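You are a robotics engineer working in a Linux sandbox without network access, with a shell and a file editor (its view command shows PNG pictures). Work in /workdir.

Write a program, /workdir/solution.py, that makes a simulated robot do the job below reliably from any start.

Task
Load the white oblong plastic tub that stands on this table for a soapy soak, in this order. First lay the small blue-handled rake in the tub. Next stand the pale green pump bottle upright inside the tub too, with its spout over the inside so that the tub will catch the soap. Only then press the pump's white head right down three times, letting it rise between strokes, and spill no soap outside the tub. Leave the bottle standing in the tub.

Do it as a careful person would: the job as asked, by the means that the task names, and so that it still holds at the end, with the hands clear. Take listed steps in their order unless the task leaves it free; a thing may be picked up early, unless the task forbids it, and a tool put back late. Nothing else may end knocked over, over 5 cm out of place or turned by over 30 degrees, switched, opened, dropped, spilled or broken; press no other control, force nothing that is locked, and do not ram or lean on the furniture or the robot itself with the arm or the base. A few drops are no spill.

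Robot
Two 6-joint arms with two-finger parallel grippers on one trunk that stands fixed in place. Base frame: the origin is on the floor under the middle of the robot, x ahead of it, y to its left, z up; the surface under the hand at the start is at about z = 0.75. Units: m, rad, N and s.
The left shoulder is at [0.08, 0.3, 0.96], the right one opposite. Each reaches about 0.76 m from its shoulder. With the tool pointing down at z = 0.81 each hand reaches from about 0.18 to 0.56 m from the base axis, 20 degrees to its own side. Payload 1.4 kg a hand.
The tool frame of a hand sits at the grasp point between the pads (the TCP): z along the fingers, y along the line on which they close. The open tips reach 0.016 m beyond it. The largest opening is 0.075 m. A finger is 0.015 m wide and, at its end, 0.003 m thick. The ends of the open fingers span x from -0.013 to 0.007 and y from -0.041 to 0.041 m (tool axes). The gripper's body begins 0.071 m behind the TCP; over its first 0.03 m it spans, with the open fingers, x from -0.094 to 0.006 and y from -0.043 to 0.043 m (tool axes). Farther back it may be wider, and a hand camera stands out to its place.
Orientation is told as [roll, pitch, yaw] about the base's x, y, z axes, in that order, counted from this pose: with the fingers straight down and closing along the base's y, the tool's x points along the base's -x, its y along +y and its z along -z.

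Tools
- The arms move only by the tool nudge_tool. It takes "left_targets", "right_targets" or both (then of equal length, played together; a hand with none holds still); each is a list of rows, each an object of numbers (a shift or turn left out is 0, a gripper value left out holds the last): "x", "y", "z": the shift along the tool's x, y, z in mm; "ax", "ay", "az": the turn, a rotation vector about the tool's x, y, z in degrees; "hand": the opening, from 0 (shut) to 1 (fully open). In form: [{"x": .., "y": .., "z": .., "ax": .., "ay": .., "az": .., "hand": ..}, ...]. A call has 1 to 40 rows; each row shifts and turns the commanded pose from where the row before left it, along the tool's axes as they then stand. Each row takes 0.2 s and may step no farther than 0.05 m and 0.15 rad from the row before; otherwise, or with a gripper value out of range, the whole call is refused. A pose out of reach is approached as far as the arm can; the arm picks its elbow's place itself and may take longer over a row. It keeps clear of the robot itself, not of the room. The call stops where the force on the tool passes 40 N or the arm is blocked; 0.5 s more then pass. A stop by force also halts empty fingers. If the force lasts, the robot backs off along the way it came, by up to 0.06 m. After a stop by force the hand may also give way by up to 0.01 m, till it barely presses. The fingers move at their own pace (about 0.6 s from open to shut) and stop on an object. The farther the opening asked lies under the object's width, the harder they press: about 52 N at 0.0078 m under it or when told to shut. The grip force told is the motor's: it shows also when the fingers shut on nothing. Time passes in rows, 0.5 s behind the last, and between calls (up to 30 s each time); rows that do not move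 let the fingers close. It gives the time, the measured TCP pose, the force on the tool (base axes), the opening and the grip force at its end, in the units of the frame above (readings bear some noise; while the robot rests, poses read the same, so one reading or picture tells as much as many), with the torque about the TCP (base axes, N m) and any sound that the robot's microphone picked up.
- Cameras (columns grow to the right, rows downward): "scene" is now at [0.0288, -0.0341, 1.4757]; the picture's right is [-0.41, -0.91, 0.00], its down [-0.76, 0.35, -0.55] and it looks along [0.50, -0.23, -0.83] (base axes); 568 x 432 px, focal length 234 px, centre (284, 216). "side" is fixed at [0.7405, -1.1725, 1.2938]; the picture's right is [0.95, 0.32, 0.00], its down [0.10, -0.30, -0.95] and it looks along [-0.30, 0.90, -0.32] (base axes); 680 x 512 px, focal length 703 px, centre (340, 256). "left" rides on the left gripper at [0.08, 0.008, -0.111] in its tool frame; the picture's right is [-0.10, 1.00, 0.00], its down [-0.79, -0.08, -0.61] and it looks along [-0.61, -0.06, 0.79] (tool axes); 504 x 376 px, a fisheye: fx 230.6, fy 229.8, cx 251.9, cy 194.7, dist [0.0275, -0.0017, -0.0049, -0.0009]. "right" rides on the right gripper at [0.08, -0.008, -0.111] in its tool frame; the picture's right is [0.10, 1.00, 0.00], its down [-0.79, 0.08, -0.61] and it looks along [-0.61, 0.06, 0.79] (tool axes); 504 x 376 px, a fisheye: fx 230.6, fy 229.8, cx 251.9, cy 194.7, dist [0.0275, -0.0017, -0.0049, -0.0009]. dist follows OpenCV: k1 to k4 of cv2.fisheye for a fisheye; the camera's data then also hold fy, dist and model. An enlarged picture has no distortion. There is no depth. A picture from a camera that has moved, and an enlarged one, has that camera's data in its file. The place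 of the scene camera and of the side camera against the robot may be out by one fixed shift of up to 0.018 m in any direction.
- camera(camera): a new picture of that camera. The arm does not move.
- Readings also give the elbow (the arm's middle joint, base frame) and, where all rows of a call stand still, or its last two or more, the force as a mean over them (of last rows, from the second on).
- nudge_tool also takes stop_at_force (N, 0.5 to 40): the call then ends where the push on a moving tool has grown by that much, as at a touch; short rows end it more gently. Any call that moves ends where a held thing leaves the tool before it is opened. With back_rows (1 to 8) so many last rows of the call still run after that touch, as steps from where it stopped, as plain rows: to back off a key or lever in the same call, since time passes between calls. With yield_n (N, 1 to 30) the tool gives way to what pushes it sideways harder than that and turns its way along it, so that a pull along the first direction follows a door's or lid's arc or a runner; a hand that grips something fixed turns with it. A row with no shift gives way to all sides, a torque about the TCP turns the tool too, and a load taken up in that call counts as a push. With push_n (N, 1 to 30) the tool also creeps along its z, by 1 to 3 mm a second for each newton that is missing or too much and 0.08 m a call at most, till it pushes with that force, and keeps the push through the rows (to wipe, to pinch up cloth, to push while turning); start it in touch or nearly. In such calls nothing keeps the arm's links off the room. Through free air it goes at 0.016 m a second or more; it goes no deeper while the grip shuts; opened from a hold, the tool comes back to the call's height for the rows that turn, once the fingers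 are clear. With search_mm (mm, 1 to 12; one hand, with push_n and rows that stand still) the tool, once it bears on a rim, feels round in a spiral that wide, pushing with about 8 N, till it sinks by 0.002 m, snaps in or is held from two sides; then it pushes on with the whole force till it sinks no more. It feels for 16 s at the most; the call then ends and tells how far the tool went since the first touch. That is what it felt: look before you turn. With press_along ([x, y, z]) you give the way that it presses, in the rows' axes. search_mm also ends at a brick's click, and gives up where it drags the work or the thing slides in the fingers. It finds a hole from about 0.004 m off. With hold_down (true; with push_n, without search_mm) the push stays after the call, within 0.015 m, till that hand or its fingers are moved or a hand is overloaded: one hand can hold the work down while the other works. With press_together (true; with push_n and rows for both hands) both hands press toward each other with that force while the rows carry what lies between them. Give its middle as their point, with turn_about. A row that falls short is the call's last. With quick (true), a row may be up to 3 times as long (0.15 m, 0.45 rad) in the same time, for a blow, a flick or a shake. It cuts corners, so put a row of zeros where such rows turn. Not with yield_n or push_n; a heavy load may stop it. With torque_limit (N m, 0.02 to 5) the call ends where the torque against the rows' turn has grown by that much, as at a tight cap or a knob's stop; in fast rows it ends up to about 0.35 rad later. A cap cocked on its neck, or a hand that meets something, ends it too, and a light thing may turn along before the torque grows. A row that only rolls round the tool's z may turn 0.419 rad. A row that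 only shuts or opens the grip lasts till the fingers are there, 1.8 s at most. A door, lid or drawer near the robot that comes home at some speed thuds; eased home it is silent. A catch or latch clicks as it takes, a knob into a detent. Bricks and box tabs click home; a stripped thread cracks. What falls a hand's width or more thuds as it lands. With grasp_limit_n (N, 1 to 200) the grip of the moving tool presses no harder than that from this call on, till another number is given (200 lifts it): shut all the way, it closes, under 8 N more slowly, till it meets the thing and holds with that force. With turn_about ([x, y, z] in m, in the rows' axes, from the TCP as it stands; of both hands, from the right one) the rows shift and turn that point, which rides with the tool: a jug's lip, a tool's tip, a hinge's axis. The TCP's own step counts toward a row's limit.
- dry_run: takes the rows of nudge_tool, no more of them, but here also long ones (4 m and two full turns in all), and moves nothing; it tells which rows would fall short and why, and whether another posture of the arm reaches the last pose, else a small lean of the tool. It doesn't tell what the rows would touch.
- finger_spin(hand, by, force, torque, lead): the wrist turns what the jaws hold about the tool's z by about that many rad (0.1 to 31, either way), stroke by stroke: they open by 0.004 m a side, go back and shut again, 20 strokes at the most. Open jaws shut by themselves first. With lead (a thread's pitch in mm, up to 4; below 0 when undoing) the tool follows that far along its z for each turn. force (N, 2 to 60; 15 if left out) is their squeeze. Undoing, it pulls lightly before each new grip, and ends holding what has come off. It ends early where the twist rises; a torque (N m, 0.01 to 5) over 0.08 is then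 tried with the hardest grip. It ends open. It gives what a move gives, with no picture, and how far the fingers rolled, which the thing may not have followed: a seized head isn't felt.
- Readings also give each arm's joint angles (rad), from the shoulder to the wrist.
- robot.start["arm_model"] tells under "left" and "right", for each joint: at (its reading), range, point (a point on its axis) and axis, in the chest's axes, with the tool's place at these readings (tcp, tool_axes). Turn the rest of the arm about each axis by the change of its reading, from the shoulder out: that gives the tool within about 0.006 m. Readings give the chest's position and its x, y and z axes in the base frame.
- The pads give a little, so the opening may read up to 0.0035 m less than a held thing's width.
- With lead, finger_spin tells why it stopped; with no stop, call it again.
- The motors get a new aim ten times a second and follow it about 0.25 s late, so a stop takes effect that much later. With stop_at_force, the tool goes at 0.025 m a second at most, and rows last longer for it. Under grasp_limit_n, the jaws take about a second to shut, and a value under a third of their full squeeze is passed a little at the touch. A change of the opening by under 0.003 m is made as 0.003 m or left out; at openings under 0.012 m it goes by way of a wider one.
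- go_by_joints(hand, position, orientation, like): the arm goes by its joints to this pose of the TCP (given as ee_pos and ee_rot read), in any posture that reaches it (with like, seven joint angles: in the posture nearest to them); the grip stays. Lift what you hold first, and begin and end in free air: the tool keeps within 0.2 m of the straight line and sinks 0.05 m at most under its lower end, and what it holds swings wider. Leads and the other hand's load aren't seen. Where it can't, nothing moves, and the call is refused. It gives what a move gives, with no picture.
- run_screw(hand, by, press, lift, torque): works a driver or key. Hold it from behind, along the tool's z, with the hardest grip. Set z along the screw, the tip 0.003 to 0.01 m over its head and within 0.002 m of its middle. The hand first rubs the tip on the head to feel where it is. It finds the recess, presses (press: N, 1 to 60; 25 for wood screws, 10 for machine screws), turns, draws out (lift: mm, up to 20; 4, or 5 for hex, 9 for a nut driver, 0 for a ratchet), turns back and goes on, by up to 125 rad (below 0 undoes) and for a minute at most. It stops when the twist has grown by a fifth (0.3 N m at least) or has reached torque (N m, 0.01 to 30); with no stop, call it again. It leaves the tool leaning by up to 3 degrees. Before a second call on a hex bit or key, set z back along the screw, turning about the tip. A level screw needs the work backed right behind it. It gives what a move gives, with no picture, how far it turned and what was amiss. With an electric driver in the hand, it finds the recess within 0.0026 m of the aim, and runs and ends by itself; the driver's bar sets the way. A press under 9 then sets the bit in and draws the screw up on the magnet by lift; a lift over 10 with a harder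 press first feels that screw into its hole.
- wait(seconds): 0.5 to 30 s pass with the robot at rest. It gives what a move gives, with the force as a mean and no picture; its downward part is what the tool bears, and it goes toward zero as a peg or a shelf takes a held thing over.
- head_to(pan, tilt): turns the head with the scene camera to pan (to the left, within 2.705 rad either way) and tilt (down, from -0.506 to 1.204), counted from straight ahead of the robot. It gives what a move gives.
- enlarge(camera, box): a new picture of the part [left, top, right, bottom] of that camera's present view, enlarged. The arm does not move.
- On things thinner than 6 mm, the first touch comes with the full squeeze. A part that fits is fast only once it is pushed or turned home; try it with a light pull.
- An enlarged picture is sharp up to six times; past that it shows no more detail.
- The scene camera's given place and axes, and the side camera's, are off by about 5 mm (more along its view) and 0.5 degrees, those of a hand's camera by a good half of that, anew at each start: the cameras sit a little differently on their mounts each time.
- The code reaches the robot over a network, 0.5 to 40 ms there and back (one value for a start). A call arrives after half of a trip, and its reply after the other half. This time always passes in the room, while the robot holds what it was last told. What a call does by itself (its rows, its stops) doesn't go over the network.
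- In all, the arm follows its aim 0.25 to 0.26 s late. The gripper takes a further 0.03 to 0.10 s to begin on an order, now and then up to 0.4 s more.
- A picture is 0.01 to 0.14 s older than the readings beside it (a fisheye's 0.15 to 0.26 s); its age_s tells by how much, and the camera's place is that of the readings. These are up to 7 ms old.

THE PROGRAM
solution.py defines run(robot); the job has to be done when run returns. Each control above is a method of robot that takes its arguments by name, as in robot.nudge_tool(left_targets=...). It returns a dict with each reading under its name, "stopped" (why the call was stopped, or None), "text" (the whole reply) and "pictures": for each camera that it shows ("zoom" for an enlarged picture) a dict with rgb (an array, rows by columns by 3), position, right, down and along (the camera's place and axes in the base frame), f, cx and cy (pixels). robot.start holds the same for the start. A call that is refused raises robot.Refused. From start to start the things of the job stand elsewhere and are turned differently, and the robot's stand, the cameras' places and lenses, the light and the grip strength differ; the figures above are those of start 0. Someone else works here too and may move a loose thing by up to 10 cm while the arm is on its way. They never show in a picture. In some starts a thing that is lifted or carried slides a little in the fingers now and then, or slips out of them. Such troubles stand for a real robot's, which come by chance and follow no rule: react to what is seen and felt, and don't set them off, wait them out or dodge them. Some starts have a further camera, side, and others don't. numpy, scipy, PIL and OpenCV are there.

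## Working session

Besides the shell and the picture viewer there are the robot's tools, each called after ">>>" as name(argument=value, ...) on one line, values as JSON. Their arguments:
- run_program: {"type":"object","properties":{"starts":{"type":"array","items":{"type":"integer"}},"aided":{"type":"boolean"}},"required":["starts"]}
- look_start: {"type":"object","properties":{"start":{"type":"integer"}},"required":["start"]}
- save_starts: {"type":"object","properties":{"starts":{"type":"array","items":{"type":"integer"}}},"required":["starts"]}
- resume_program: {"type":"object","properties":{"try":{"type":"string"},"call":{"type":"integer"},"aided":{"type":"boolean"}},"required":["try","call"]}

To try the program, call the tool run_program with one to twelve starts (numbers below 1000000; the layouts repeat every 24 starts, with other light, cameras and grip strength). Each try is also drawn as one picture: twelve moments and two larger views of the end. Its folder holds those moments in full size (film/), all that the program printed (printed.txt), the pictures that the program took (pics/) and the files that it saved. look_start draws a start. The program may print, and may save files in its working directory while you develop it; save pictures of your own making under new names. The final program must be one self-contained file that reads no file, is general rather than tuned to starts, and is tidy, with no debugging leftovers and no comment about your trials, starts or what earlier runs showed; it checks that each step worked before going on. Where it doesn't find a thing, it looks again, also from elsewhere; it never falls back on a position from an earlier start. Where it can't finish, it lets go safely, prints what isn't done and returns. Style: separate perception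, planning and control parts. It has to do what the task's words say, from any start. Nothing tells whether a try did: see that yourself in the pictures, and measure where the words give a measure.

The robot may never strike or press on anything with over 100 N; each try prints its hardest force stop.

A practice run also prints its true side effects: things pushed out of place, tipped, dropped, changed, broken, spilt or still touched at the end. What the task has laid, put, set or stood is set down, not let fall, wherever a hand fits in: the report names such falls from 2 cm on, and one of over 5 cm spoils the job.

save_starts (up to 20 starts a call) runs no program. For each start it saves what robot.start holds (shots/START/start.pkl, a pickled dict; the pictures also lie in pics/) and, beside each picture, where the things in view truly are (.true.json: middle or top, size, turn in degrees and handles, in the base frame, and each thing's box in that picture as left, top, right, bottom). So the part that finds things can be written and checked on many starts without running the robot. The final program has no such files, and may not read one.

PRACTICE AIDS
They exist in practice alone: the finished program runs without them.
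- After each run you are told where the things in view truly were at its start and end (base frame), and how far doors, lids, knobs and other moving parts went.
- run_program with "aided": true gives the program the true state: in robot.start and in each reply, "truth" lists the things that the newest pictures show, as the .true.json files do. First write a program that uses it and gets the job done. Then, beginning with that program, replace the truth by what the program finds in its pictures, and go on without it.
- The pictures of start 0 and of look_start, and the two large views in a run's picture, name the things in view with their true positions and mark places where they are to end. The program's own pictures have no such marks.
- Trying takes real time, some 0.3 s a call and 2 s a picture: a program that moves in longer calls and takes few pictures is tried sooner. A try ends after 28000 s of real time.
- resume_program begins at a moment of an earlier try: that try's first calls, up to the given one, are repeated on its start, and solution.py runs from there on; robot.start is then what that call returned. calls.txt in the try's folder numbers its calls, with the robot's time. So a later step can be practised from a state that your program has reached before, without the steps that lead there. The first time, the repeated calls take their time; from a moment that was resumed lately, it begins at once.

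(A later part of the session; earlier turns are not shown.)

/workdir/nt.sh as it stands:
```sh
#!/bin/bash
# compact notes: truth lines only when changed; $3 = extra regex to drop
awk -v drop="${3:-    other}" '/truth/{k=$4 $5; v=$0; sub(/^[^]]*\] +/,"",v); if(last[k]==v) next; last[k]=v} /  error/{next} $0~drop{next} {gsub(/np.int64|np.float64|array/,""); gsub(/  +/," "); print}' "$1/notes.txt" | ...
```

View /workdir/runs/021_start237/film.png

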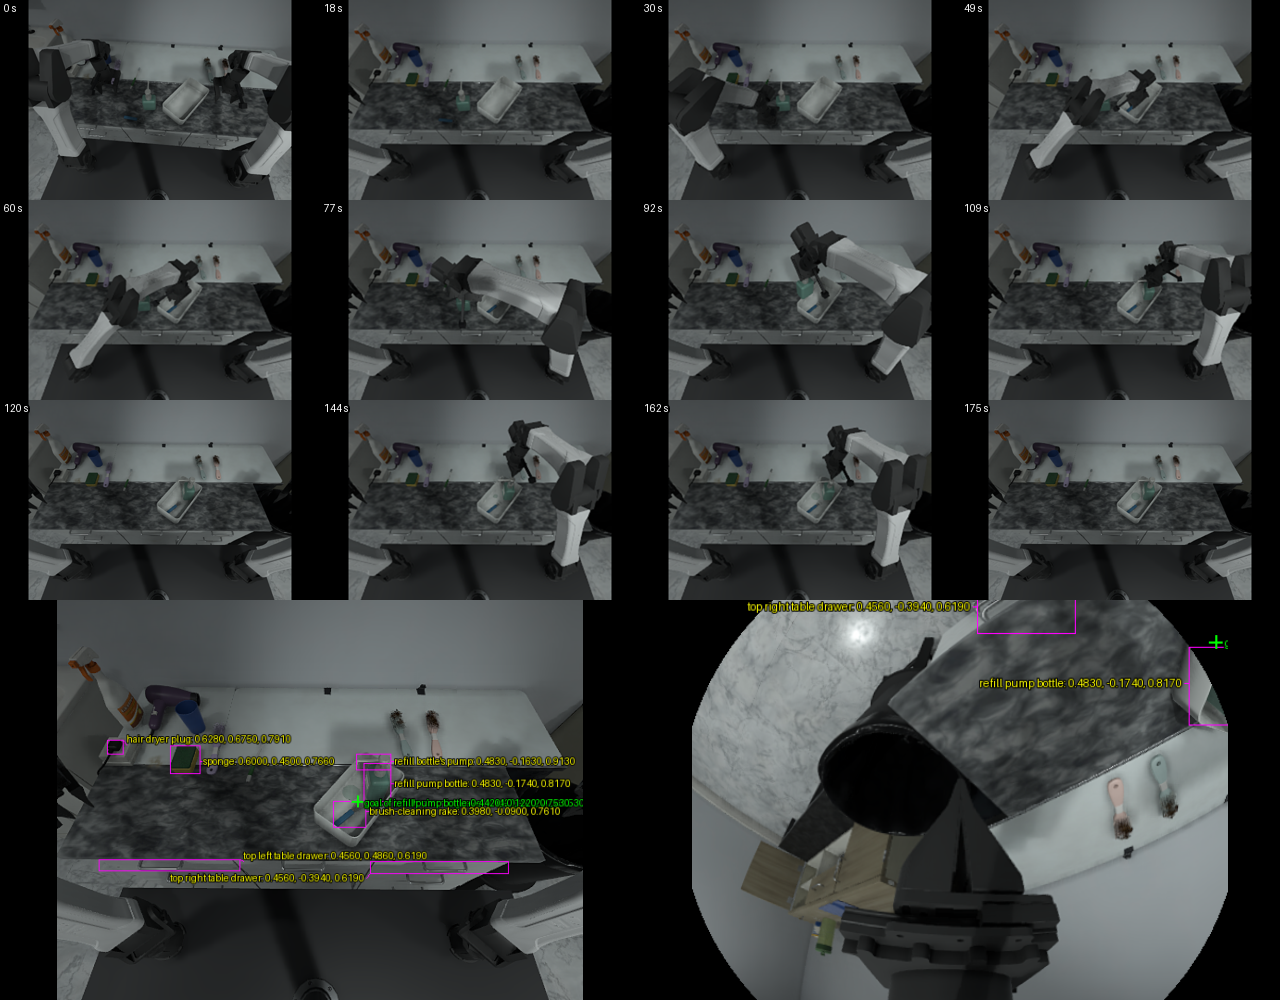

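>>> run_program(starts=[239,240,241,242,243,244,245,246,247,248,249,250])

```text
start 239: the program ran to its end; ended at 177 s after 136 calls; force stops 0; side effects: none; picture: runs/022_start239/film.png
truly, at the start (base frame, m): brush-cleaning rake middle [0.44, 0.26, 0.757], turned 2.0 degrees; soaking tub top [0.436, -0.067, 0.753], turned -1.0 degrees; refill pump bottle middle [0.433, 0.119, 0.813], turned 118.0 degrees; refill bottle's pump middle [0.443, 0.124, 0.909], slid to -0.0 (shut 0.0, open 0.013); sponge middle [0.6, 0.4, 0.766]; soaking tub middle [0.436, -0.067, 0.787], turned -1.0 degrees; old toothbrush middle [0.61, 0.165, 0.758], turned -10.0 degrees; lilac hairbrush middle [0.656, 0.31, 0.764], turned 3.0 degrees; top left table drawer middle [0.456, 0.436, 0.619], slid to 0.0 (shut 0.0, open 0.344); top right table drawer middle [0.456, -0.444, 0.619], slid to 0.0 (shut 0.0, open 0.344); mint hairbrush middle [0.726, -0.348, 0.764], turned 6.0 degrees; plastic cup middle [0.755, 0.4, 0.8], turned -90.0 degrees; flat hair tangle middle [0.767, -0.345, 0.782]; centre table drawer middle [0.456, -0.005, 0.618], slid to 0.0 (shut 0.0, open 0.344); pink hairbrush middle [0.729, -0.468, 0.764], turned -5.0 degrees; hair dryer plug middle [0.628, 0.625, 0.791], turned -90.0 degrees
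truly, at the end (base frame, m): brush-cleaning rake middle [0.484, -0.072, 0.761], turned -12.0 degrees; refill pump bottle middle [0.365, -0.066, 0.817], turned 77.0 degrees; refill bottle's pump middle [0.375, -0.069, 0.913], slid to -0.0 (shut 0.0, open 0.013); top right table drawer middle [0.456, -0.444, 0.619], slid to 0.0 (shut 0.0, open 0.344); sponge middle [0.6, 0.4, 0.766]; hair dryer plug middle [0.628, 0.625, 0.791], turned -90.0 degrees; top left table drawer middle [0.456, 0.436, 0.619], slid to 0.0 (shut 0.0, open 0.344)
truly, parts that move: refill bottle's pump slides from 0 (shut) to 13 (open) mm: -0 at the start, -0 to 13 on the way, -0 at the end; top left table drawer slides from 0 (shut) to 344 (open) mm: 0 at the start, 0 to 0 on the way, 0 at the end; top right table drawer slides from 0 (shut) to 344 (open) mm: 0 at the start, 0 to 0 on the way, 0 at the end; centre table drawer slides from 0 (shut) to 344 (open) mm: 0 at the start, 0 to 0 on the way, 0 at the end; middle left table drawer slides from 0 (shut) to 344 (open) mm: 0 at the start, 0 to 0 on the way, 0 at the end
Done: rake and bottle are in the tub, and the pump was pressed three times.

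start 240: the program ran to its end; ended at 175 s after 140 calls; force stops 0; side effects: none; picture: runs/022_start240/film.png
truly, at the start (base frame, m): brush-cleaning rake middle [0.431, 0.147, 0.757], turned 34.0 degrees; soaking tub top [0.48, -0.223, 0.753], turned -36.0 degrees; refill pump bottle middle [0.492, -0.005, 0.813], turned -69.0 degrees; refill bottle's pump middle [0.482, -0.009, 0.909], slid to -0.0 (shut 0.0, open 0.013); soaking tub middle [0.48, -0.223, 0.787], turned -36.0 degrees; sponge middle [0.65, 0.35, 0.766]; top left table drawer middle [0.506, 0.386, 0.619], slid to 0.0 (shut 0.0, open 0.344); old toothbrush middle [0.66, 0.115, 0.758], turned -10.0 degrees; top right table drawer middle [0.506, -0.494, 0.619], slid to 0.0 (shut 0.0, open 0.344); lilac hairbrush middle [0.706, 0.26, 0.764], turned 3.0 degrees; centre table drawer middle [0.506, -0.055, 0.618], slid to 0.0 (shut 0.0, open 0.344); hair dryer plug middle [0.678, 0.575, 0.791], turned -90.0 degrees; plastic cup middle [0.805, 0.35, 0.8], turned -90.0 degrees; mint hairbrush middle [0.776, -0.398, 0.764], turned 6.0 degrees; flat hair tangle middle [0.817, -0.395, 0.782]
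truly, at the end (base frame, m): brush-cleaning rake middle [0.516, -0.251, 0.761], turned -37.0 degrees; soaking tub top [0.48, -0.223, 0.753], turned -36.0 degrees; refill pump bottle middle [0.426, -0.178, 0.817], turned 20.0 degrees; refill bottle's pump middle [0.43, -0.189, 0.913], slid to -0.0 (shut 0.0, open 0.013); soaking tub middle [0.48, -0.223, 0.787], turned -36.0 degrees; top right table drawer middle [0.506, -0.494, 0.619], slid to 0.0 (shut 0.0, open 0.344); hair dryer plug middle [0.678, 0.575, 0.791], turned -90.0 degrees; top left table drawer middle [0.506, 0.386, 0.619], slid to 0.0 (shut 0.0, open 0.344)
truly, parts that move: refill bottle's pump slides from 0 (shut) to 13 (open) mm: -0 at the start, -0 to 13 on the way, -0 at the end; top left table drawer slides from 0 (shut) to 344 (open) mm: 0 at the start, 0 to 0 on the way, 0 at the end; top right table drawer slides from 0 (shut) to 344 (open) mm: 0 at the start, 0 to 0 on the way, 0 at the end; centre table drawer slides from 0 (shut) to 344 (open) mm: 0 at the start, 0 to 0 on the way, 0 at the end; middle left table drawer slides from 0 (shut) to 344 (open) mm: 0 at the start, 0 to 0 on the way, 0 at the end; middle right table drawer slides from 0 (shut) to 344 (open) mm: 0 at the start, 0 to 0 on the way, 0 at the end
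Done: rake and bottle are in the tub, and the pump was pressed three times.

start 241: the program ran to its end; ended at 212 s after 171 calls; force stops 0; side effects: none; picture: runs/022_start241/film.png
truly, at the start (base frame, m): brush-cleaning rake middle [0.366, 0.2, 0.757], turned -24.0 degrees; soaking tub top [0.442, -0.165, 0.753], turned -124.0 degrees; refill pump bottle middle [0.489, 0.057, 0.813], turned 173.0 degrees; refill bottle's pump middle [0.49, 0.068, 0.909], slid to -0.0 (shut 0.0, open 0.013); soaking tub middle [0.442, -0.165, 0.787], turned -124.0 degrees; sponge middle [0.6, 0.4, 0.766]; old toothbrush middle [0.61, 0.165, 0.758], turned -10.0 degrees; lilac hairbrush middle [0.656, 0.31, 0.764], turned 3.0 degrees; top left table drawer middle [0.456, 0.436, 0.619], slid to 0.0 (shut 0.0, open 0.344); top right table drawer middle [0.456, -0.444, 0.619], slid to 0.0 (shut 0.0, open 0.344); mint hairbrush middle [0.726, -0.348, 0.764], turned 6.0 degrees; plastic cup middle [0.755, 0.4, 0.8], turned -90.0 degrees; flat hair tangle middle [0.767, -0.345, 0.782]; centre table drawer middle [0.456, -0.005, 0.618], slid to 0.0 (shut 0.0, open 0.344); pink hairbrush middle [0.729, -0.468, 0.764], turned -5.0 degrees; hair dryer plug middle [0.628, 0.625, 0.791], turned -90.0 degrees
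truly, at the end (base frame, m): brush-cleaning rake middle [0.459, -0.135, 0.761], turned 56.0 degrees; soaking tub top [0.439, -0.163, 0.753], turned -124.0 degrees; refill pump bottle middle [0.397, -0.23, 0.817], turned 146.0 degrees; refill bottle's pump middle [0.403, -0.221, 0.913], slid to -0.0 (shut 0.0, open 0.013); top right table drawer middle [0.456, -0.444, 0.619], slid to 0.0 (shut 0.0, open 0.344); sponge middle [0.6, 0.4, 0.766]; top left table drawer middle [0.456, 0.436, 0.619], slid to 0.0 (shut 0.0, open 0.344); hair dryer plug middle [0.628, 0.625, 0.791], turned -90.0 degrees; soaking tub middle [0.439, -0.163, 0.787], turned -124.0 degrees
truly, parts that move: refill bottle's pump slides from 0 (shut) to 13 (open) mm: -0 at the start, -0 to 13 on the way, -0 at the end; top left table drawer slides from 0 (shut) to 344 (open) mm: 0 at the start, 0 to 0 on the way, 0 at the end; top right table drawer slides from 0 (shut) to 344 (open) mm: 0 at the start, 0 to 0 on the way, 0 at the end; centre table drawer slides from 0 (shut) to 344 (open) mm: 0 at the start, 0 to 0 on the way, 0 at the end; middle left table drawer slides from 0 (shut) to 344 (open) mm: 0 at the start, 0 to 0 on the way, 0 at the end; table cupboard door turns from 0 (shut) to 105 (open) degrees: 0 at the start, 0 to 0 on the way, 0 at the end; middle right table drawer slides from 0 (shut) to 344 (open) mm: 0 at the start, 0 to 0 on the way, 0 at the end
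Done: rake and bottle are in the tub, and the pump was pressed three times.

start 242: the program ran to its end; ended at 295 s after 233 calls; force stops 0; side effects: none; picture: runs/022_start242/film.png
truly, at the start (base frame, m): brush-cleaning rake middle [0.421, 0.188, 0.757], turned -179.0 degrees; soaking tub top [0.466, -0.207, 0.753], turned -116.0 degrees; refill pump bottle middle [0.444, 0.052, 0.813], turned 166.0 degrees; refill bottle's pump middle [0.447, 0.063, 0.909], slid to -0.0 (shut 0.0, open 0.013); soaking tub middle [0.466, -0.207, 0.787], turned -116.0 degrees; sponge middle [0.6, 0.4, 0.766]; old toothbrush middle [0.61, 0.165, 0.758], turned -10.0 degrees; lilac hairbrush middle [0.656, 0.31, 0.764], turned 3.0 degrees; top left table drawer middle [0.456, 0.436, 0.619], slid to 0.0 (shut 0.0, open 0.344); top right table drawer middle [0.456, -0.444, 0.619], slid to 0.0 (shut 0.0, open 0.344); mint hairbrush middle [0.726, -0.348, 0.764], turned 6.0 degrees; plastic cup middle [0.755, 0.4, 0.8], turned -90.0 degrees; flat hair tangle middle [0.767, -0.345, 0.782]; centre table drawer middle [0.456, -0.005, 0.618], slid to 0.0 (shut 0.0, open 0.344); pink hairbrush middle [0.729, -0.468, 0.764], turned -5.0 degrees; hair dryer plug middle [0.628, 0.625, 0.791], turned -90.0 degrees
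truly, at the end (base frame, m): brush-cleaning rake middle [0.489, -0.168, 0.761], turned 63.0 degrees; soaking tub top [0.466, -0.207, 0.753], turned -116.0 degrees; refill pump bottle middle [0.435, -0.272, 0.817], turned 154.0 degrees; refill bottle's pump middle [0.44, -0.262, 0.913], slid to -0.0 (shut 0.0, open 0.013); top right table drawer middle [0.456, -0.444, 0.619], slid to 0.0 (shut 0.0, open 0.344); sponge middle [0.6, 0.4, 0.766]; soaking tub middle [0.466, -0.207, 0.787], turned -116.0 degrees; hair dryer plug middle [0.628, 0.625, 0.791], turned -90.0 degrees; top left table drawer middle [0.456, 0.436, 0.619], slid to 0.0 (shut 0.0, open 0.344)
truly, parts that move: refill bottle's pump slides from 0 (shut) to 13 (open) mm: -0 at the start, -0 to 13 on the way, -0 at the end; top left table drawer slides from 0 (shut) to 344 (open) mm: 0 at the start, 0 to 0 on the way, 0 at the end; top right table drawer slides from 0 (shut) to 344 (open) mm: 0 at the start, 0 to 0 on the way, 0 at the end; centre table drawer slides from 0 (shut) to 344 (open) mm: 0 at the start, 0 to 0 on the way, 0 at the end; middle left table drawer slides from 0 (shut) to 344 (open) mm: 0 at the start, 0 to 0 on the way, 0 at the end; table cupboard door turns from 0 (shut) to 105 (open) degrees: 0 at the start, 0 to 0 on the way, 0 at the end
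Looking again: the bottle has slid in the fingers.
Looking again: the bottle has slid in the fingers.
Done: rake and bottle are in the tub, and the pump was pressed three times.

start 243: the program ran to its end; ended at 229 s after 173 calls; force stops 0; side effects: none; picture: runs/022_start243/film.png
truly, at the start (base frame, m): brush-cleaning rake middle [0.399, 0.31, 0.757], turned 151.0 degrees; soaking tub top [0.437, -0.144, 0.753], turned -22.0 degrees; refill pump bottle middle [0.451, 0.112, 0.813], turned -172.0 degrees; refill bottle's pump middle [0.45, 0.123, 0.909], slid to -0.0 (shut 0.0, open 0.013); soaking tub middle [0.437, -0.144, 0.787], turned -22.0 degrees; old toothbrush middle [0.61, 0.215, 0.758], turned -10.0 degrees; sponge middle [0.6, 0.45, 0.766]; top right table drawer middle [0.456, -0.394, 0.619], slid to 0.0 (shut 0.0, open 0.344); lilac hairbrush middle [0.656, 0.36, 0.764], turned 3.0 degrees; top left table drawer middle [0.456, 0.486, 0.619], slid to 0.0 (shut 0.0, open 0.344); mint hairbrush middle [0.726, -0.298, 0.764], turned 6.0 degrees; centre table drawer middle [0.456, 0.045, 0.618], slid to 0.0 (shut 0.0, open 0.344); flat hair tangle middle [0.767, -0.295, 0.782]; pink hairbrush middle [0.729, -0.418, 0.764], turned -5.0 degrees; plastic cup middle [0.755, 0.45, 0.8], turned -90.0 degrees; long hair tangle middle [0.774, -0.417, 0.782]
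truly, at the end (base frame, m): brush-cleaning rake middle [0.477, -0.161, 0.761], turned -22.0 degrees; refill pump bottle middle [0.372, -0.118, 0.817], turned 69.0 degrees; refill bottle's pump middle [0.382, -0.122, 0.913], slid to -0.0 (shut 0.0, open 0.013); sponge middle [0.6, 0.45, 0.766]; top left table drawer middle [0.456, 0.486, 0.619], slid to 0.0 (shut 0.0, open 0.344); top right table drawer middle [0.456, -0.394, 0.619], slid to 0.0 (shut 0.0, open 0.344); hair dryer plug middle [0.628, 0.675, 0.791], turned -90.0 degrees
truly, parts that move: refill bottle's pump slides from 0 (shut) to 13 (open) mm: -0 at the start, -0 to 13 on the way, -0 at the end; top right table drawer slides from 0 (shut) to 344 (open) mm: 0 at the start, 0 to 0 on the way, 0 at the end; top left table drawer slides from 0 (shut) to 344 (open) mm: 0 at the start, 0 to 0 on the way, 0 at the end; centre table drawer slides from 0 (shut) to 344 (open) mm: 0 at the start, 0 to 0 on the way, 0 at the end; middle left table drawer slides from 0 (shut) to 344 (open) mm: 0 at the start, 0 to 0 on the way, 0 at the end; table cupboard door turns from 0 (shut) to 105 (open) degrees: 0 at the start, 0 to 0 on the way, 0 at the end; middle right table drawer slides from 0 (shut) to 344 (open) mm: 0 at the start, 0 to 0 on the way, 0 at the end
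Done: rake and bottle are in the tub, and the pump was pressed three times.

start 244: the program ran to its end; ended at 210 s after 166 calls; force stops 0; side effects: none; picture: runs/022_start244/film.png
truly, at the start (base frame, m): brush-cleaning rake middle [0.357, 0.262, 0.757], turned 5.0 degrees; soaking tub top [0.441, -0.205, 0.753], turned -178.0 degrees; refill pump bottle middle [0.465, 0.052, 0.813], turned 172.0 degrees; refill bottle's pump middle [0.467, 0.063, 0.909], slid to -0.0 (shut 0.0, open 0.013); soaking tub middle [0.441, -0.205, 0.787], turned -178.0 degrees; old toothbrush middle [0.61, 0.215, 0.758], turned -10.0 degrees; sponge middle [0.6, 0.45, 0.766]; top right table drawer middle [0.456, -0.394, 0.619], slid to 0.0 (shut 0.0, open 0.344); lilac hairbrush middle [0.656, 0.36, 0.764], turned 3.0 degrees; top left table drawer middle [0.456, 0.486, 0.619], slid to 0.0 (shut 0.0, open 0.344); mint hairbrush middle [0.726, -0.298, 0.764], turned 6.0 degrees; centre table drawer middle [0.456, 0.045, 0.618], slid to 0.0 (shut 0.0, open 0.344); flat hair tangle middle [0.767, -0.295, 0.782]; pink hairbrush middle [0.729, -0.418, 0.764], turned -5.0 degrees; plastic cup middle [0.755, 0.45, 0.8], turned -90.0 degrees; long hair tangle middle [0.774, -0.417, 0.782]
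truly, at the end (base frame, m): brush-cleaning rake middle [0.476, -0.204, 0.761], turned 3.0 degrees; soaking tub top [0.441, -0.205, 0.753], turned -178.0 degrees; refill pump bottle middle [0.377, -0.206, 0.817], turned 92.0 degrees; refill bottle's pump middle [0.388, -0.206, 0.913], slid to -0.0 (shut 0.0, open 0.013); sponge middle [0.6, 0.45, 0.766]; top left table drawer middle [0.456, 0.486, 0.619], slid to 0.0 (shut 0.0, open 0.344); soaking tub middle [0.441, -0.205, 0.787], turned -178.0 degrees; top right table drawer middle [0.456, -0.394, 0.619], slid to 0.0 (shut 0.0, open 0.344); hair dryer plug middle [0.628, 0.675, 0.791], turned -90.0 degrees
truly, parts that move: refill bottle's pump slides from 0 (shut) to 13 (open) mm: -0 at the start, -0 to 13 on the way, -0 at the end; top right table drawer slides from 0 (shut) to 344 (open) mm: 0 at the start, 0 to 0 on the way, 0 at the end; top left table drawer slides from 0 (shut) to 344 (open) mm: 0 at the start, 0 to 0 on the way, 0 at the end; centre table drawer slides from 0 (shut) to 344 (open) mm: 0 at the start, 0 to 0 on the way, 0 at the end; middle left table drawer slides from 0 (shut) to 344 (open) mm: 0 at the start, 0 to 0 on the way, 0 at the end; table cupboard door turns from 0 (shut) to 105 (open) degrees: 0 at the start, 0 to 0 on the way, 0 at the end; middle right table drawer slides from 0 (shut) to 344 (open) mm: 0 at the start, 0 to 0 on the way, 0 at the end
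Done: rake and bottle are in the tub, and the pump was pressed three times.

start 245: the program ran to its end; ended at 225 s after 172 calls; force stops 0; side effects: none; picture: runs/022_start245/film.png
truly, at the start (base frame, m): brush-cleaning rake middle [0.449, 0.231, 0.757], turned 88.0 degrees; soaking tub top [0.464, -0.238, 0.753], turned -84.0 degrees; refill pump bottle middle [0.428, 0.054, 0.813], turned 68.0 degrees; refill bottle's pump middle [0.438, 0.05, 0.909], slid to -0.0 (shut 0.0, open 0.013); soaking tub middle [0.464, -0.238, 0.787], turned -84.0 degrees; sponge middle [0.6, 0.35, 0.766]; top left table drawer middle [0.456, 0.386, 0.619], slid to 0.0 (shut 0.0, open 0.344); old toothbrush middle [0.61, 0.115, 0.758], turned -10.0 degrees; lilac hairbrush middle [0.656, 0.26, 0.764], turned 3.0 degrees; top right table drawer middle [0.456, -0.494, 0.619], slid to 0.0 (shut 0.0, open 0.344); centre table drawer middle [0.456, -0.055, 0.618], slid to 0.0 (shut 0.0, open 0.344); hair dryer plug middle [0.628, 0.575, 0.791], turned -90.0 degrees; plastic cup middle [0.755, 0.35, 0.8], turned -90.0 degrees; mint hairbrush middle [0.726, -0.398, 0.764], turned 6.0 degrees; flat hair tangle middle [0.767, -0.395, 0.782]; pink hairbrush middle [0.729, -0.518, 0.764], turned -5.0 degrees
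truly, at the end (base frame, m): brush-cleaning rake middle [0.468, -0.285, 0.761], turned -84.0 degrees; soaking tub top [0.464, -0.238, 0.753], turned -84.0 degrees; refill pump bottle middle [0.444, -0.166, 0.817], turned 30.0 degrees; refill bottle's pump middle [0.449, -0.176, 0.913], slid to -0.0 (shut 0.0, open 0.013); soaking tub middle [0.464, -0.238, 0.787], turned -84.0 degrees; top right table drawer middle [0.456, -0.494, 0.619], slid to 0.0 (shut 0.0, open 0.344); hair dryer plug middle [0.628, 0.575, 0.791], turned -90.0 degrees; top left table drawer middle [0.456, 0.386, 0.619], slid to 0.0 (shut 0.0, open 0.344); sponge middle [0.6, 0.35, 0.766]
truly, parts that move: refill bottle's pump slides from 0 (shut) to 13 (open) mm: -0 at the start, -0 to 13 on the way, -0 at the end; top left table drawer slides from 0 (shut) to 344 (open) mm: 0 at the start, 0 to 0 on the way, 0 at the end; top right table drawer slides from 0 (shut) to 344 (open) mm: 0 at the start, 0 to 0 on the way, 0 at the end; centre table drawer slides from 0 (shut) to 344 (open) mm: 0 at the start, 0 to 0 on the way, 0 at the end; middle left table drawer slides from 0 (shut) to 344 (open) mm: 0 at the start, 0 to 0 on the way, 0 at the end; hair dryer switch slides from 0 (shut) to 24 (open) mm: -0 at the start, -0 to -0 on the way, -0 at the end; table cupboard door turns from 0 (shut) to 105 (open) degrees: 0 at the start, 0 to 0 on the way, 0 at the end; middle right table drawer slides from 0 (shut) to 344 (open) mm: 0 at the start, 0 to 0 on the way, 0 at the end
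Done: rake and bottle are in the tub, and the pump was pressed three times.

start 246: the program ran to its end; ended at 268 s after 215 calls; force stops 0; side effects: none; picture: runs/022_start246/film.png
truly, at the start (base frame, m): brush-cleaning rake middle [0.469, 0.31, 0.757], turned 68.0 degrees; soaking tub top [0.483, -0.128, 0.753], turned -145.0 degrees; refill pump bottle middle [0.47, 0.155, 0.813], turned -1.0 degrees; refill bottle's pump middle [0.47, 0.144, 0.909], slid to -0.0 (shut 0.0, open 0.013); soaking tub middle [0.483, -0.128, 0.787], turned -145.0 degrees; old toothbrush middle [0.66, 0.215, 0.758], turned -10.0 degrees; top right table drawer middle [0.506, -0.394, 0.619], slid to 0.0 (shut 0.0, open 0.344); sponge middle [0.65, 0.45, 0.766]; top left table drawer middle [0.506, 0.486, 0.619], slid to 0.0 (shut 0.0, open 0.344); lilac hairbrush middle [0.706, 0.36, 0.764], turned 3.0 degrees; centre table drawer middle [0.506, 0.045, 0.618], slid to 0.0 (shut 0.0, open 0.344); mint hairbrush middle [0.776, -0.298, 0.764], turned 6.0 degrees; pink hairbrush middle [0.779, -0.418, 0.764], turned -5.0 degrees; flat hair tangle middle [0.817, -0.295, 0.782]; plastic cup middle [0.805, 0.45, 0.8], turned -90.0 degrees
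truly, at the end (base frame, m): brush-cleaning rake middle [0.508, -0.111, 0.761], turned 35.0 degrees; soaking tub top [0.483, -0.128, 0.753], turned -145.0 degrees; refill pump bottle middle [0.415, -0.178, 0.817], turned 125.0 degrees; refill bottle's pump middle [0.424, -0.172, 0.913], slid to -0.0 (shut 0.0, open 0.013); top right table drawer middle [0.506, -0.394, 0.619], slid to 0.0 (shut 0.0, open 0.344); top left table drawer middle [0.506, 0.486, 0.619], slid to 0.0 (shut 0.0, open 0.344); sponge middle [0.65, 0.45, 0.766]
truly, parts that move: refill bottle's pump slides from 0 (shut) to 13 (open) mm: -0 at the start, -0 to 13 on the way, -0 at the end; top right table drawer slides from 0 (shut) to 344 (open) mm: 0 at the start, 0 to 0 on the way, 0 at the end; top left table drawer slides from 0 (shut) to 344 (open) mm: 0 at the start, 0 to 0 on the way, 0 at the end; centre table drawer slides from 0 (shut) to 344 (open) mm: 0 at the start, 0 to 0 on the way, 0 at the end; middle left table drawer slides from 0 (shut) to 344 (open) mm: 0 at the start, 0 to 0 on the way, 0 at the end; table cupboard door turns from 0 (shut) to 105 (open) degrees: 0 at the start, 0 to 0 on the way, 0 at the end; middle right table drawer slides from 0 (shut) to 344 (open) mm: 0 at the start, 0 to 0 on the way, 0 at the end
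Done: rake and bottle are in the tub, and the pump was pressed three times.

start 247: the program ran to its end; ended at 264 s after 209 calls; force stops 0; side effects: none; picture: runs/022_start247/film.png
truly, at the start (base frame, m): brush-cleaning rake middle [0.402, 0.214, 0.757], turned -49.0 degrees; soaking tub top [0.495, -0.188, 0.753], turned 7.0 degrees; refill pump bottle middle [0.485, 0.032, 0.813], turned -150.0 degrees; refill bottle's pump middle [0.479, 0.042, 0.909], slid to -0.0 (shut 0.0, open 0.013); soaking tub middle [0.495, -0.188, 0.787], turned 7.0 degrees; sponge middle [0.65, 0.4, 0.766]; old toothbrush middle [0.66, 0.165, 0.758], turned -10.0 degrees; top left table drawer middle [0.506, 0.436, 0.619], slid to 0.0 (shut 0.0, open 0.344); top right table drawer middle [0.506, -0.444, 0.619], slid to 0.0 (shut 0.0, open 0.344); lilac hairbrush middle [0.706, 0.31, 0.764], turned 3.0 degrees; centre table drawer middle [0.506, -0.005, 0.618], slid to 0.0 (shut 0.0, open 0.344); mint hairbrush middle [0.776, -0.348, 0.764], turned 6.0 degrees; plastic cup middle [0.805, 0.4, 0.8], turned -90.0 degrees; flat hair tangle middle [0.817, -0.345, 0.782]; hair dryer plug middle [0.678, 0.625, 0.791], turned -90.0 degrees; pink hairbrush middle [0.779, -0.468, 0.764], turned -5.0 degrees
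truly, at the end (base frame, m): brush-cleaning rake middle [0.531, -0.184, 0.761], turned -173.0 degrees; soaking tub top [0.495, -0.19, 0.753], turned 7.0 degrees; refill pump bottle middle [0.427, -0.2, 0.817], turned 97.0 degrees; refill bottle's pump middle [0.438, -0.198, 0.913], slid to -0.0 (shut 0.0, open 0.013); top right table drawer middle [0.506, -0.444, 0.619], slid to 0.0 (shut 0.0, open 0.344); soaking tub middle [0.495, -0.19, 0.787], turned 7.0 degrees; top left table drawer middle [0.506, 0.436, 0.619], slid to 0.0 (shut 0.0, open 0.344); sponge middle [0.65, 0.4, 0.766]; hair dryer plug middle [0.678, 0.625, 0.791], turned -90.0 degrees
truly, parts that move: refill bottle's pump slides from 0 (shut) to 13 (open) mm: -0 at the start, -0 to 13 on the way, -0 at the end; top left table drawer slides from 0 (shut) to 344 (open) mm: 0 at the start, 0 to 0 on the way, 0 at the end; top right table drawer slides from 0 (shut) to 344 (open) mm: 0 at the start, 0 to 0 on the way, 0 at the end; centre table drawer slides from 0 (shut) to 344 (open) mm: 0 at the start, 0 to 0 on the way, 0 at the end; middle left table drawer slides from 0 (shut) to 344 (open) mm: 0 at the start, 0 to 0 on the way, 0 at the end; middle right table drawer slides from 0 (shut) to 344 (open) mm: 0 at the start, 0 to 0 on the way, 0 at the end
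Done: rake and bottle are in the tub, and the pump was pressed three times.

start 248: the program ran to its end; ended at 222 s after 176 calls; force stops 0; side effects: none; picture: runs/022_start248/film.png
truly, at the start (base frame, m): brush-cleaning rake middle [0.376, 0.04, 0.757], turned -173.0 degrees; soaking tub top [0.518, -0.177, 0.753], turned 160.0 degrees; refill pump bottle middle [0.54, 0.05, 0.813], turned -60.0 degrees; refill bottle's pump middle [0.53, 0.045, 0.909], slid to -0.0 (shut 0.0, open 0.013); soaking tub middle [0.518, -0.177, 0.787], turned 160.0 degrees; sponge middle [0.65, 0.4, 0.766]; old toothbrush middle [0.66, 0.165, 0.758], turned -10.0 degrees; top left table drawer middle [0.506, 0.436, 0.619], slid to 0.0 (shut 0.0, open 0.344); top right table drawer middle [0.506, -0.444, 0.619], slid to 0.0 (shut 0.0, open 0.344); lilac hairbrush middle [0.706, 0.31, 0.764], turned 3.0 degrees; centre table drawer middle [0.506, -0.005, 0.618], slid to 0.0 (shut 0.0, open 0.344); mint hairbrush middle [0.776, -0.348, 0.764], turned 6.0 degrees; plastic cup middle [0.805, 0.4, 0.8], turned -90.0 degrees; hair dryer plug middle [0.678, 0.625, 0.791], turned -90.0 degrees; pink hairbrush middle [0.779, -0.468, 0.764], turned -5.0 degrees
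truly, at the end (base frame, m): brush-cleaning rake middle [0.55, -0.19, 0.761], turned 160.0 degrees; soaking tub top [0.518, -0.177, 0.753], turned 160.0 degrees; refill pump bottle middle [0.431, -0.161, 0.817], turned 70.0 degrees; refill bottle's pump middle [0.441, -0.165, 0.913], slid to -0.0 (shut 0.0, open 0.013); top right table drawer middle [0.506, -0.444, 0.619], slid to 0.0 (shut 0.0, open 0.344); top left table drawer middle [0.506, 0.436, 0.619], slid to 0.0 (shut 0.0, open 0.344)
truly, parts that move: refill bottle's pump slides from 0 (shut) to 13 (open) mm: -0 at the start, -0 to 13 on the way, -0 at the end; top left table drawer slides from 0 (shut) to 344 (open) mm: 0 at the start, 0 to 0 on the way, 0 at the end; top right table drawer slides from 0 (shut) to 344 (open) mm: 0 at the start, 0 to 0 on the way, 0 at the end; centre table drawer slides from 0 (shut) to 344 (open) mm: 0 at the start, 0 to 0 on the way, 0 at the end; middle right table drawer slides from 0 (shut) to 344 (open) mm: 0 at the start, 0 to 0 on the way, 0 at the end
Done: rake and bottle are in the tub, and the pump was pressed three times.

start 249: the program ran to its end; ended at 246 s after 196 calls; force stops 0; side effects: none; picture: runs/022_start249/film.png
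truly, at the start (base frame, m): brush-cleaning rake middle [0.313, 0.159, 0.757], turned -100.0 degrees; soaking tub top [0.406, -0.22, 0.753], turned -80.0 degrees; refill pump bottle middle [0.414, 0.067, 0.813], turned 53.0 degrees; refill bottle's pump middle [0.423, 0.06, 0.909], slid to -0.0 (shut 0.0, open 0.013); soaking tub middle [0.406, -0.22, 0.787], turned -80.0 degrees; sponge middle [0.55, 0.4, 0.766]; old toothbrush middle [0.56, 0.165, 0.758], turned -10.0 degrees; lilac hairbrush middle [0.606, 0.31, 0.764], turned 3.0 degrees; top left table drawer middle [0.406, 0.436, 0.619], slid to 0.0 (shut 0.0, open 0.344); top right table drawer middle [0.406, -0.444, 0.619], slid to 0.0 (shut 0.0, open 0.344); mint hairbrush middle [0.676, -0.348, 0.764], turned 6.0 degrees; plastic cup middle [0.705, 0.4, 0.8], turned -90.0 degrees; flat hair tangle middle [0.717, -0.345, 0.782]; pink hairbrush middle [0.679, -0.468, 0.764], turned -5.0 degrees; round hair tangle middle [0.756, -0.338, 0.782]; long hair tangle middle [0.724, -0.467, 0.782]
truly, at the end (base frame, m): brush-cleaning rake middle [0.391, -0.192, 0.761], turned -69.0 degrees; soaking tub top [0.402, -0.221, 0.753], turned -80.0 degrees; refill pump bottle middle [0.405, -0.304, 0.817], turned -170.0 degrees; refill bottle's pump middle [0.403, -0.293, 0.913], slid to -0.0 (shut 0.0, open 0.013); sponge middle [0.55, 0.4, 0.766]; soaking tub middle [0.402, -0.221, 0.787], turned -80.0 degrees; hair dryer plug middle [0.578, 0.625, 0.791], turned -90.0 degrees; top right table drawer middle [0.406, -0.444, 0.619], slid to 0.0 (shut 0.0, open 0.344); top left table drawer middle [0.406, 0.436, 0.619], slid to 0.0 (shut 0.0, open 0.344)
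truly, parts that move: refill bottle's pump slides from 0 (shut) to 13 (open) mm: -0 at the start, -0 to 13 on the way, -0 at the end; top left table drawer slides from 0 (shut) to 344 (open) mm: 0 at the start, 0 to 0 on the way, 0 at the end; top right table drawer slides from 0 (shut) to 344 (open) mm: 0 at the start, 0 to 0 on the way, 0 at the end; spray bottle trigger turns from 0 (shut) to 20 (open) degrees: -0 at the start, -0 to -0 on the way, -0 at the end; centre table drawer slides from 0 (shut) to 344 (open) mm: 0 at the start, 0 to 0 on the way, 0 at the end; middle left table drawer slides from 0 (shut) to 344 (open) mm: 0 at the start, 0 to 0 on the way, 0 at the end; middle right table drawer slides from 0 (shut) to 344 (open) mm: 0 at the start, 0 to 0 on the way, 0 at the end
Looking again: the bottle has slid in the fingers.
Done: rake and bottle are in the tub, and the pump was pressed three times.

start 250: the program ran to its end; ended at 226 s after 176 calls; force stops 0; side effects: none; picture: runs/022_start250/film.png
truly, at the start (base frame, m): brush-cleaning rake middle [0.431, 0.257, 0.757], turned 150.0 degrees; soaking tub top [0.439, -0.18, 0.753], turned 132.0 degrees; refill pump bottle middle [0.459, 0.034, 0.813], turned 56.0 degrees; refill bottle's pump middle [0.468, 0.028, 0.909], slid to -0.0 (shut 0.0, open 0.013); soaking tub middle [0.439, -0.18, 0.787], turned 132.0 degrees; sponge middle [0.6, 0.4, 0.766]; old toothbrush middle [0.61, 0.165, 0.758], turned -10.0 degrees; lilac hairbrush middle [0.656, 0.31, 0.764], turned 3.0 degrees; top left table drawer middle [0.456, 0.436, 0.619], slid to 0.0 (shut 0.0, open 0.344); top right table drawer middle [0.456, -0.444, 0.619], slid to 0.0 (shut 0.0, open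 0.344); mint hairbrush middle [0.726, -0.348, 0.764], turned 6.0 degrees; plastic cup middle [0.755, 0.4, 0.8], turned -90.0 degrees; flat hair tangle middle [0.767, -0.345, 0.782]; centre table drawer middle [0.456, -0.005, 0.618], slid to 0.0 (shut 0.0, open 0.344); pink hairbrush middle [0.729, -0.468, 0.764], turned -5.0 degrees; hair dryer plug middle [0.628, 0.625, 0.791], turned -90.0 degrees
truly, at the end (base frame, m): brush-cleaning rake middle [0.467, -0.215, 0.761], turned -48.0 degrees; soaking tub top [0.437, -0.183, 0.753], turned 132.0 degrees; refill pump bottle middle [0.394, -0.114, 0.817], turned 41.0 degrees; refill bottle's pump middle [0.401, -0.122, 0.913], slid to -0.0 (shut 0.0, open 0.013); top right table drawer middle [0.456, -0.444, 0.619], slid to 0.0 (shut 0.0, open 0.344); soaking tub middle [0.437, -0.183, 0.787], turned 132.0 degrees; hair dryer plug middle [0.628, 0.625, 0.791], turned -90.0 degrees; sponge middle [0.6, 0.4, 0.766]; top left table drawer middle [0.456, 0.436, 0.619], slid to 0.0 (shut 0.0, open 0.344)
truly, parts that move: refill bottle's pump slides from 0 (shut) to 13 (open) mm: -0 at the start, -0 to 13 on the way, -0 at the end; top left table drawer slides from 0 (shut) to 344 (open) mm: 0 at the start, 0 to 0 on the way, 0 at the end; top right table drawer slides from 0 (shut) to 344 (open) mm: 0 at the start, 0 to 0 on the way, 0 at the end; centre table drawer slides from 0 (shut) to 344 (open) mm: 0 at the start, 0 to 0 on the way, 0 at the end; middle left table drawer slides from 0 (shut) to 344 (open) mm: 0 at the start, 0 to 0 on the way, 0 at the end; hair dryer switch slides from 0 (shut) to 24 (open) mm: -0 at the start, -0 to -0 on the way, -0 at the end; middle right table drawer slides from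 0 (shut) to 344 (open) mm: 0 at the start, 0 to 0 on the way, 0 at the end
Done: rake and bottle are in the tub, and the pump was pressed three times.
```

```bash
cd /workdir && python an.py 022 | cut -c1-200 | grep -E "start2(41|42|47|49|50)|UPSET"; ./nt.sh runs/022_start250 150 '    other|way |  look|survey' | sed -n '/plan bottle/,$p' | head -70
```

```text
022_start241 rL0 rR0 bR35 | unloc 0 / 29 | minshare {'r': 0.91, 't': 0.9, 'b': 0.89} held 0.96 maxshift 3 | press 6 [-1.0, -0.0, -11.0] pump [] | sought 0 resync 0 t [171 209.4]
022_start242 rL0 rR10 bR28 bR28 bR28 | unloc 0 / 41 | minshare {'r': 0.87, 't': 0.9, 'b': 0.87} held 0.89 maxshift 31 | press 6 [-1.0, 2.0, -13.0] pump [] | sought 0 resync 0 t [233 291.7]
      [114 147.5] UPSET the bottle has slid in the fingers
      [144 186.5] UPSET the bottle has slid in the fingers
022_start247 rL0 rR20 bL20 bR28 | unloc 0 / 36 | minshare {'r': 0.88, 't': 0.93, 'b': 0.89} held 0.87 maxshift 3 | press 6 [-1.0, -1.0, -9.0] pump [] | sought 0 resync 0 t [209 261.4]
022_start249 rR30 bL10 bL10 bR10 | unloc 2 / 34 | minshare {'r': 0.86, 't': 0.95, 'b': 0.86} held 0.7 maxshift 42 | press 6 [-0.0, 0.0, -10.0] pump [] | sought 0 resync 0 t [196 244.2]
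      [73 94.8] UPSET the bottle has slid in the fingers
022_start250 rL0 rR10 bL35 | unloc 1 / 29 | minshare {'r': 0.89, 't': 0.93, 'b': 0.93} held 0.89 maxshift 4 | press 6 [0.0, -1.0, -9.0] pump [] | sought 0 resync 0 t [176 223.4]
[98 122.3] plan bottle 0.7793375487113214 0 9 (-0.0041,0.0000,0.1261 y180.0 t145.0)
[101 131.5] look left True ((158), 189) tool (0.3916,0.1194,0.9812 y151.3 t145.0)
[103 133.7] look left True ((95), 129) tool (0.4168,0.0660,0.9402 y145.8 t145.4)
[103 133.7] refit bottle (0.4593,0.0306,0.7500 y-34.3 t0.0) 1.0 116 [-0.2 -0.4 0. ]
[106 136.8] look left True ((55), 92) tool (0.4380,0.0475,0.9018 y145.2 t145.5)
[106 136.8] refit bottle (0.4592,0.0309,0.7500 y-34.0 t0.0) 0.98 113 [-0.2 0.2 0. ]
[108 140.2] at grasp (-0.0017,-0.0005,-0.0001 y-0.2 t0.1)
[111 143.3] look left True ((41), 67) tool (0.4549,0.0337,0.9091 y145.9 t146.8)
[111 143.3] held ('(0.4545,0.0362,0.7809 y-34.5 t1.8)', (0.99), 104, ([ 0.8, 1.3, -0.6, 0.2, -0.2, -0.2])) gap 0.0311
[111 143.3] place (0.3895,-0.1148,0.7540 y-48.0 t0.0) 0.1
[113 146.5] look left True ((32), 45) tool (0.4200,-0.0484,1.0112 y138.7 t145.5)
[113 146.5] held ('(0.4216,-0.0483,0.8826 y-41.6 t0.9)', (0.9), 104, ([ 0. , 0. , -0.3, 0. , 0.4, 0.3])) gap 0.0311
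[115 148.8] look left True ((96), 108) tool (0.3840,-0.1111,0.9784 y132.1 t145.5)
[115 148.8] held ('(0.3860,-0.1112,0.8500 y-48.1 t0.8)', (0.96), 103, ([ 0.2, 0. , 0.2, -0.1, -0. , -0.1])) gap 0.0311
[115 148.8] refit tub (0.4362,-0.1873,0.7500 y131.1 t0.0) 0.93 60 [ 0.4 -1.2 0. ]
[119 152.7] look left True ((99), 112) tool (0.3844,-0.1121,0.9199 y130.8 t145.6)
[119 152.7] held ('(0.3859,-0.1105,0.7916 y-49.5 t1.6)', (1.0), 81, ([-1.3, -0.3, 0.1, -0. , 0.6, -0.5])) gap 0.0311
[120 155.0] sink [ 1.7 -0.6 -21.6] 2.7 [ 1.1 -1.5 -1.3]
[121 156.2] sink [ 0.6 0.8 -15.3] 5.9 [ 0.4 -0.3 -1.3]
[122 157.3] sink [ 0.2 0.9 -9.7] 5.3 [ 0.9 -1. -1.3]
[123 158.4] sink [-0.2 0.2 -3.5] 4.1 [ 0.1 -0.7 -1.6]
[124 159.5] sink [-0.4 -0.1 1.3] 4.3 [ 1.2 -2.5 -1.2]
[125 160.6] sink [-1.7 1.4 1.9] 8.7 [ 1.6 -2.6 1.6]
[126 161.7] sink [-3.6 3.2 2. ] 13.6 [ 2.5 -3. 0.9]
[127 163.1] down (0.3969,-0.1203,0.7525 y-48.9 t1.4) for (0.3909,-0.1153,0.7540 y-48.9 t0.0) [-2.8 2.7 -3.8]
[130 165.9] look left True ((86), 108) tool (0.3672,-0.0847,0.9440 y131.4 t143.7)
[130 165.9] refit bottle (0.3942,-0.1160,0.7540 y-47.2 t0.0) 0.93 74 [-2.7 4.4 0. ]
[141 181.1] look right True ((225), 272) tool (0.4185,-0.2203,0.9820 y-167.5 t171.0)
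[143 183.6] look right True ((209), 245) tool (0.4017,-0.1204,0.9774 y-151.1 t168.7)
[143 183.6] refit bottle (0.3935,-0.1167,0.7540 y-49.5 t0.0) 0.99 88 [0.5 0.6 0. ]
[145 185.4] look right True ((213), 252) tool (0.3975,-0.1153,0.9541 y-151.2 t169.2)
[145 185.4] refit bottle (0.3928,-0.1170,0.7540 y-49.4 t0.0) 0.99 86 [-0.7 -0.3 0. ]
[146 187.6] touch [ 1. -0.3 3.5] [-0.1 -0.3 4.5]
[147 190.5] press 15.0 [ 0.3 -0.5 -7.7] [-2.4 -1.3 15.7]
[148 192.0] press 20.0 [ 1.1 -1.3 -9. ] [-3.2 -1.2 23. ]
[153 196.4] look right True ((212), 250) tool (0.3961,-0.1161,0.9519 y-151.0 t169.2)
[153 196.4] refit bottle (0.3933,-0.1165,0.7540 y-49.2 t0.0) 0.98 89 [0.5 0.5 0. ]
[154 198.6] touch [ 0.2 -1.1 3.2] [2.5 1.9 5.8]
[155 201.5] press 15.0 [ 0.2 -1.6 -8.8] [-0.1 -0.6 19.5]
[156 203.0] press 20.0 [-0. -1.1 -9.9] [-1.5 -0.3 22.5]
[161 207.4] look right True ((215), 248) tool (0.3971,-0.1154,0.9530 y-151.0 t169.3)
[161 207.4] refit bottle (0.3933,-0.1171,0.7540 y-49.8 t0.0) 0.98 86 [-0. -0.6 0. ]
[162 209.5] touch [1.3 0. 3. ] [3.8 2.6 5.8]
[163 212.4] press 15.0 [ 0.7 0.1 -8.4] [ 0.9 0.6 18.5]
[164 213.9] press 20.0 [ 0.3 -0.3 -10.3] [-1.8 0.4 23.2]
```

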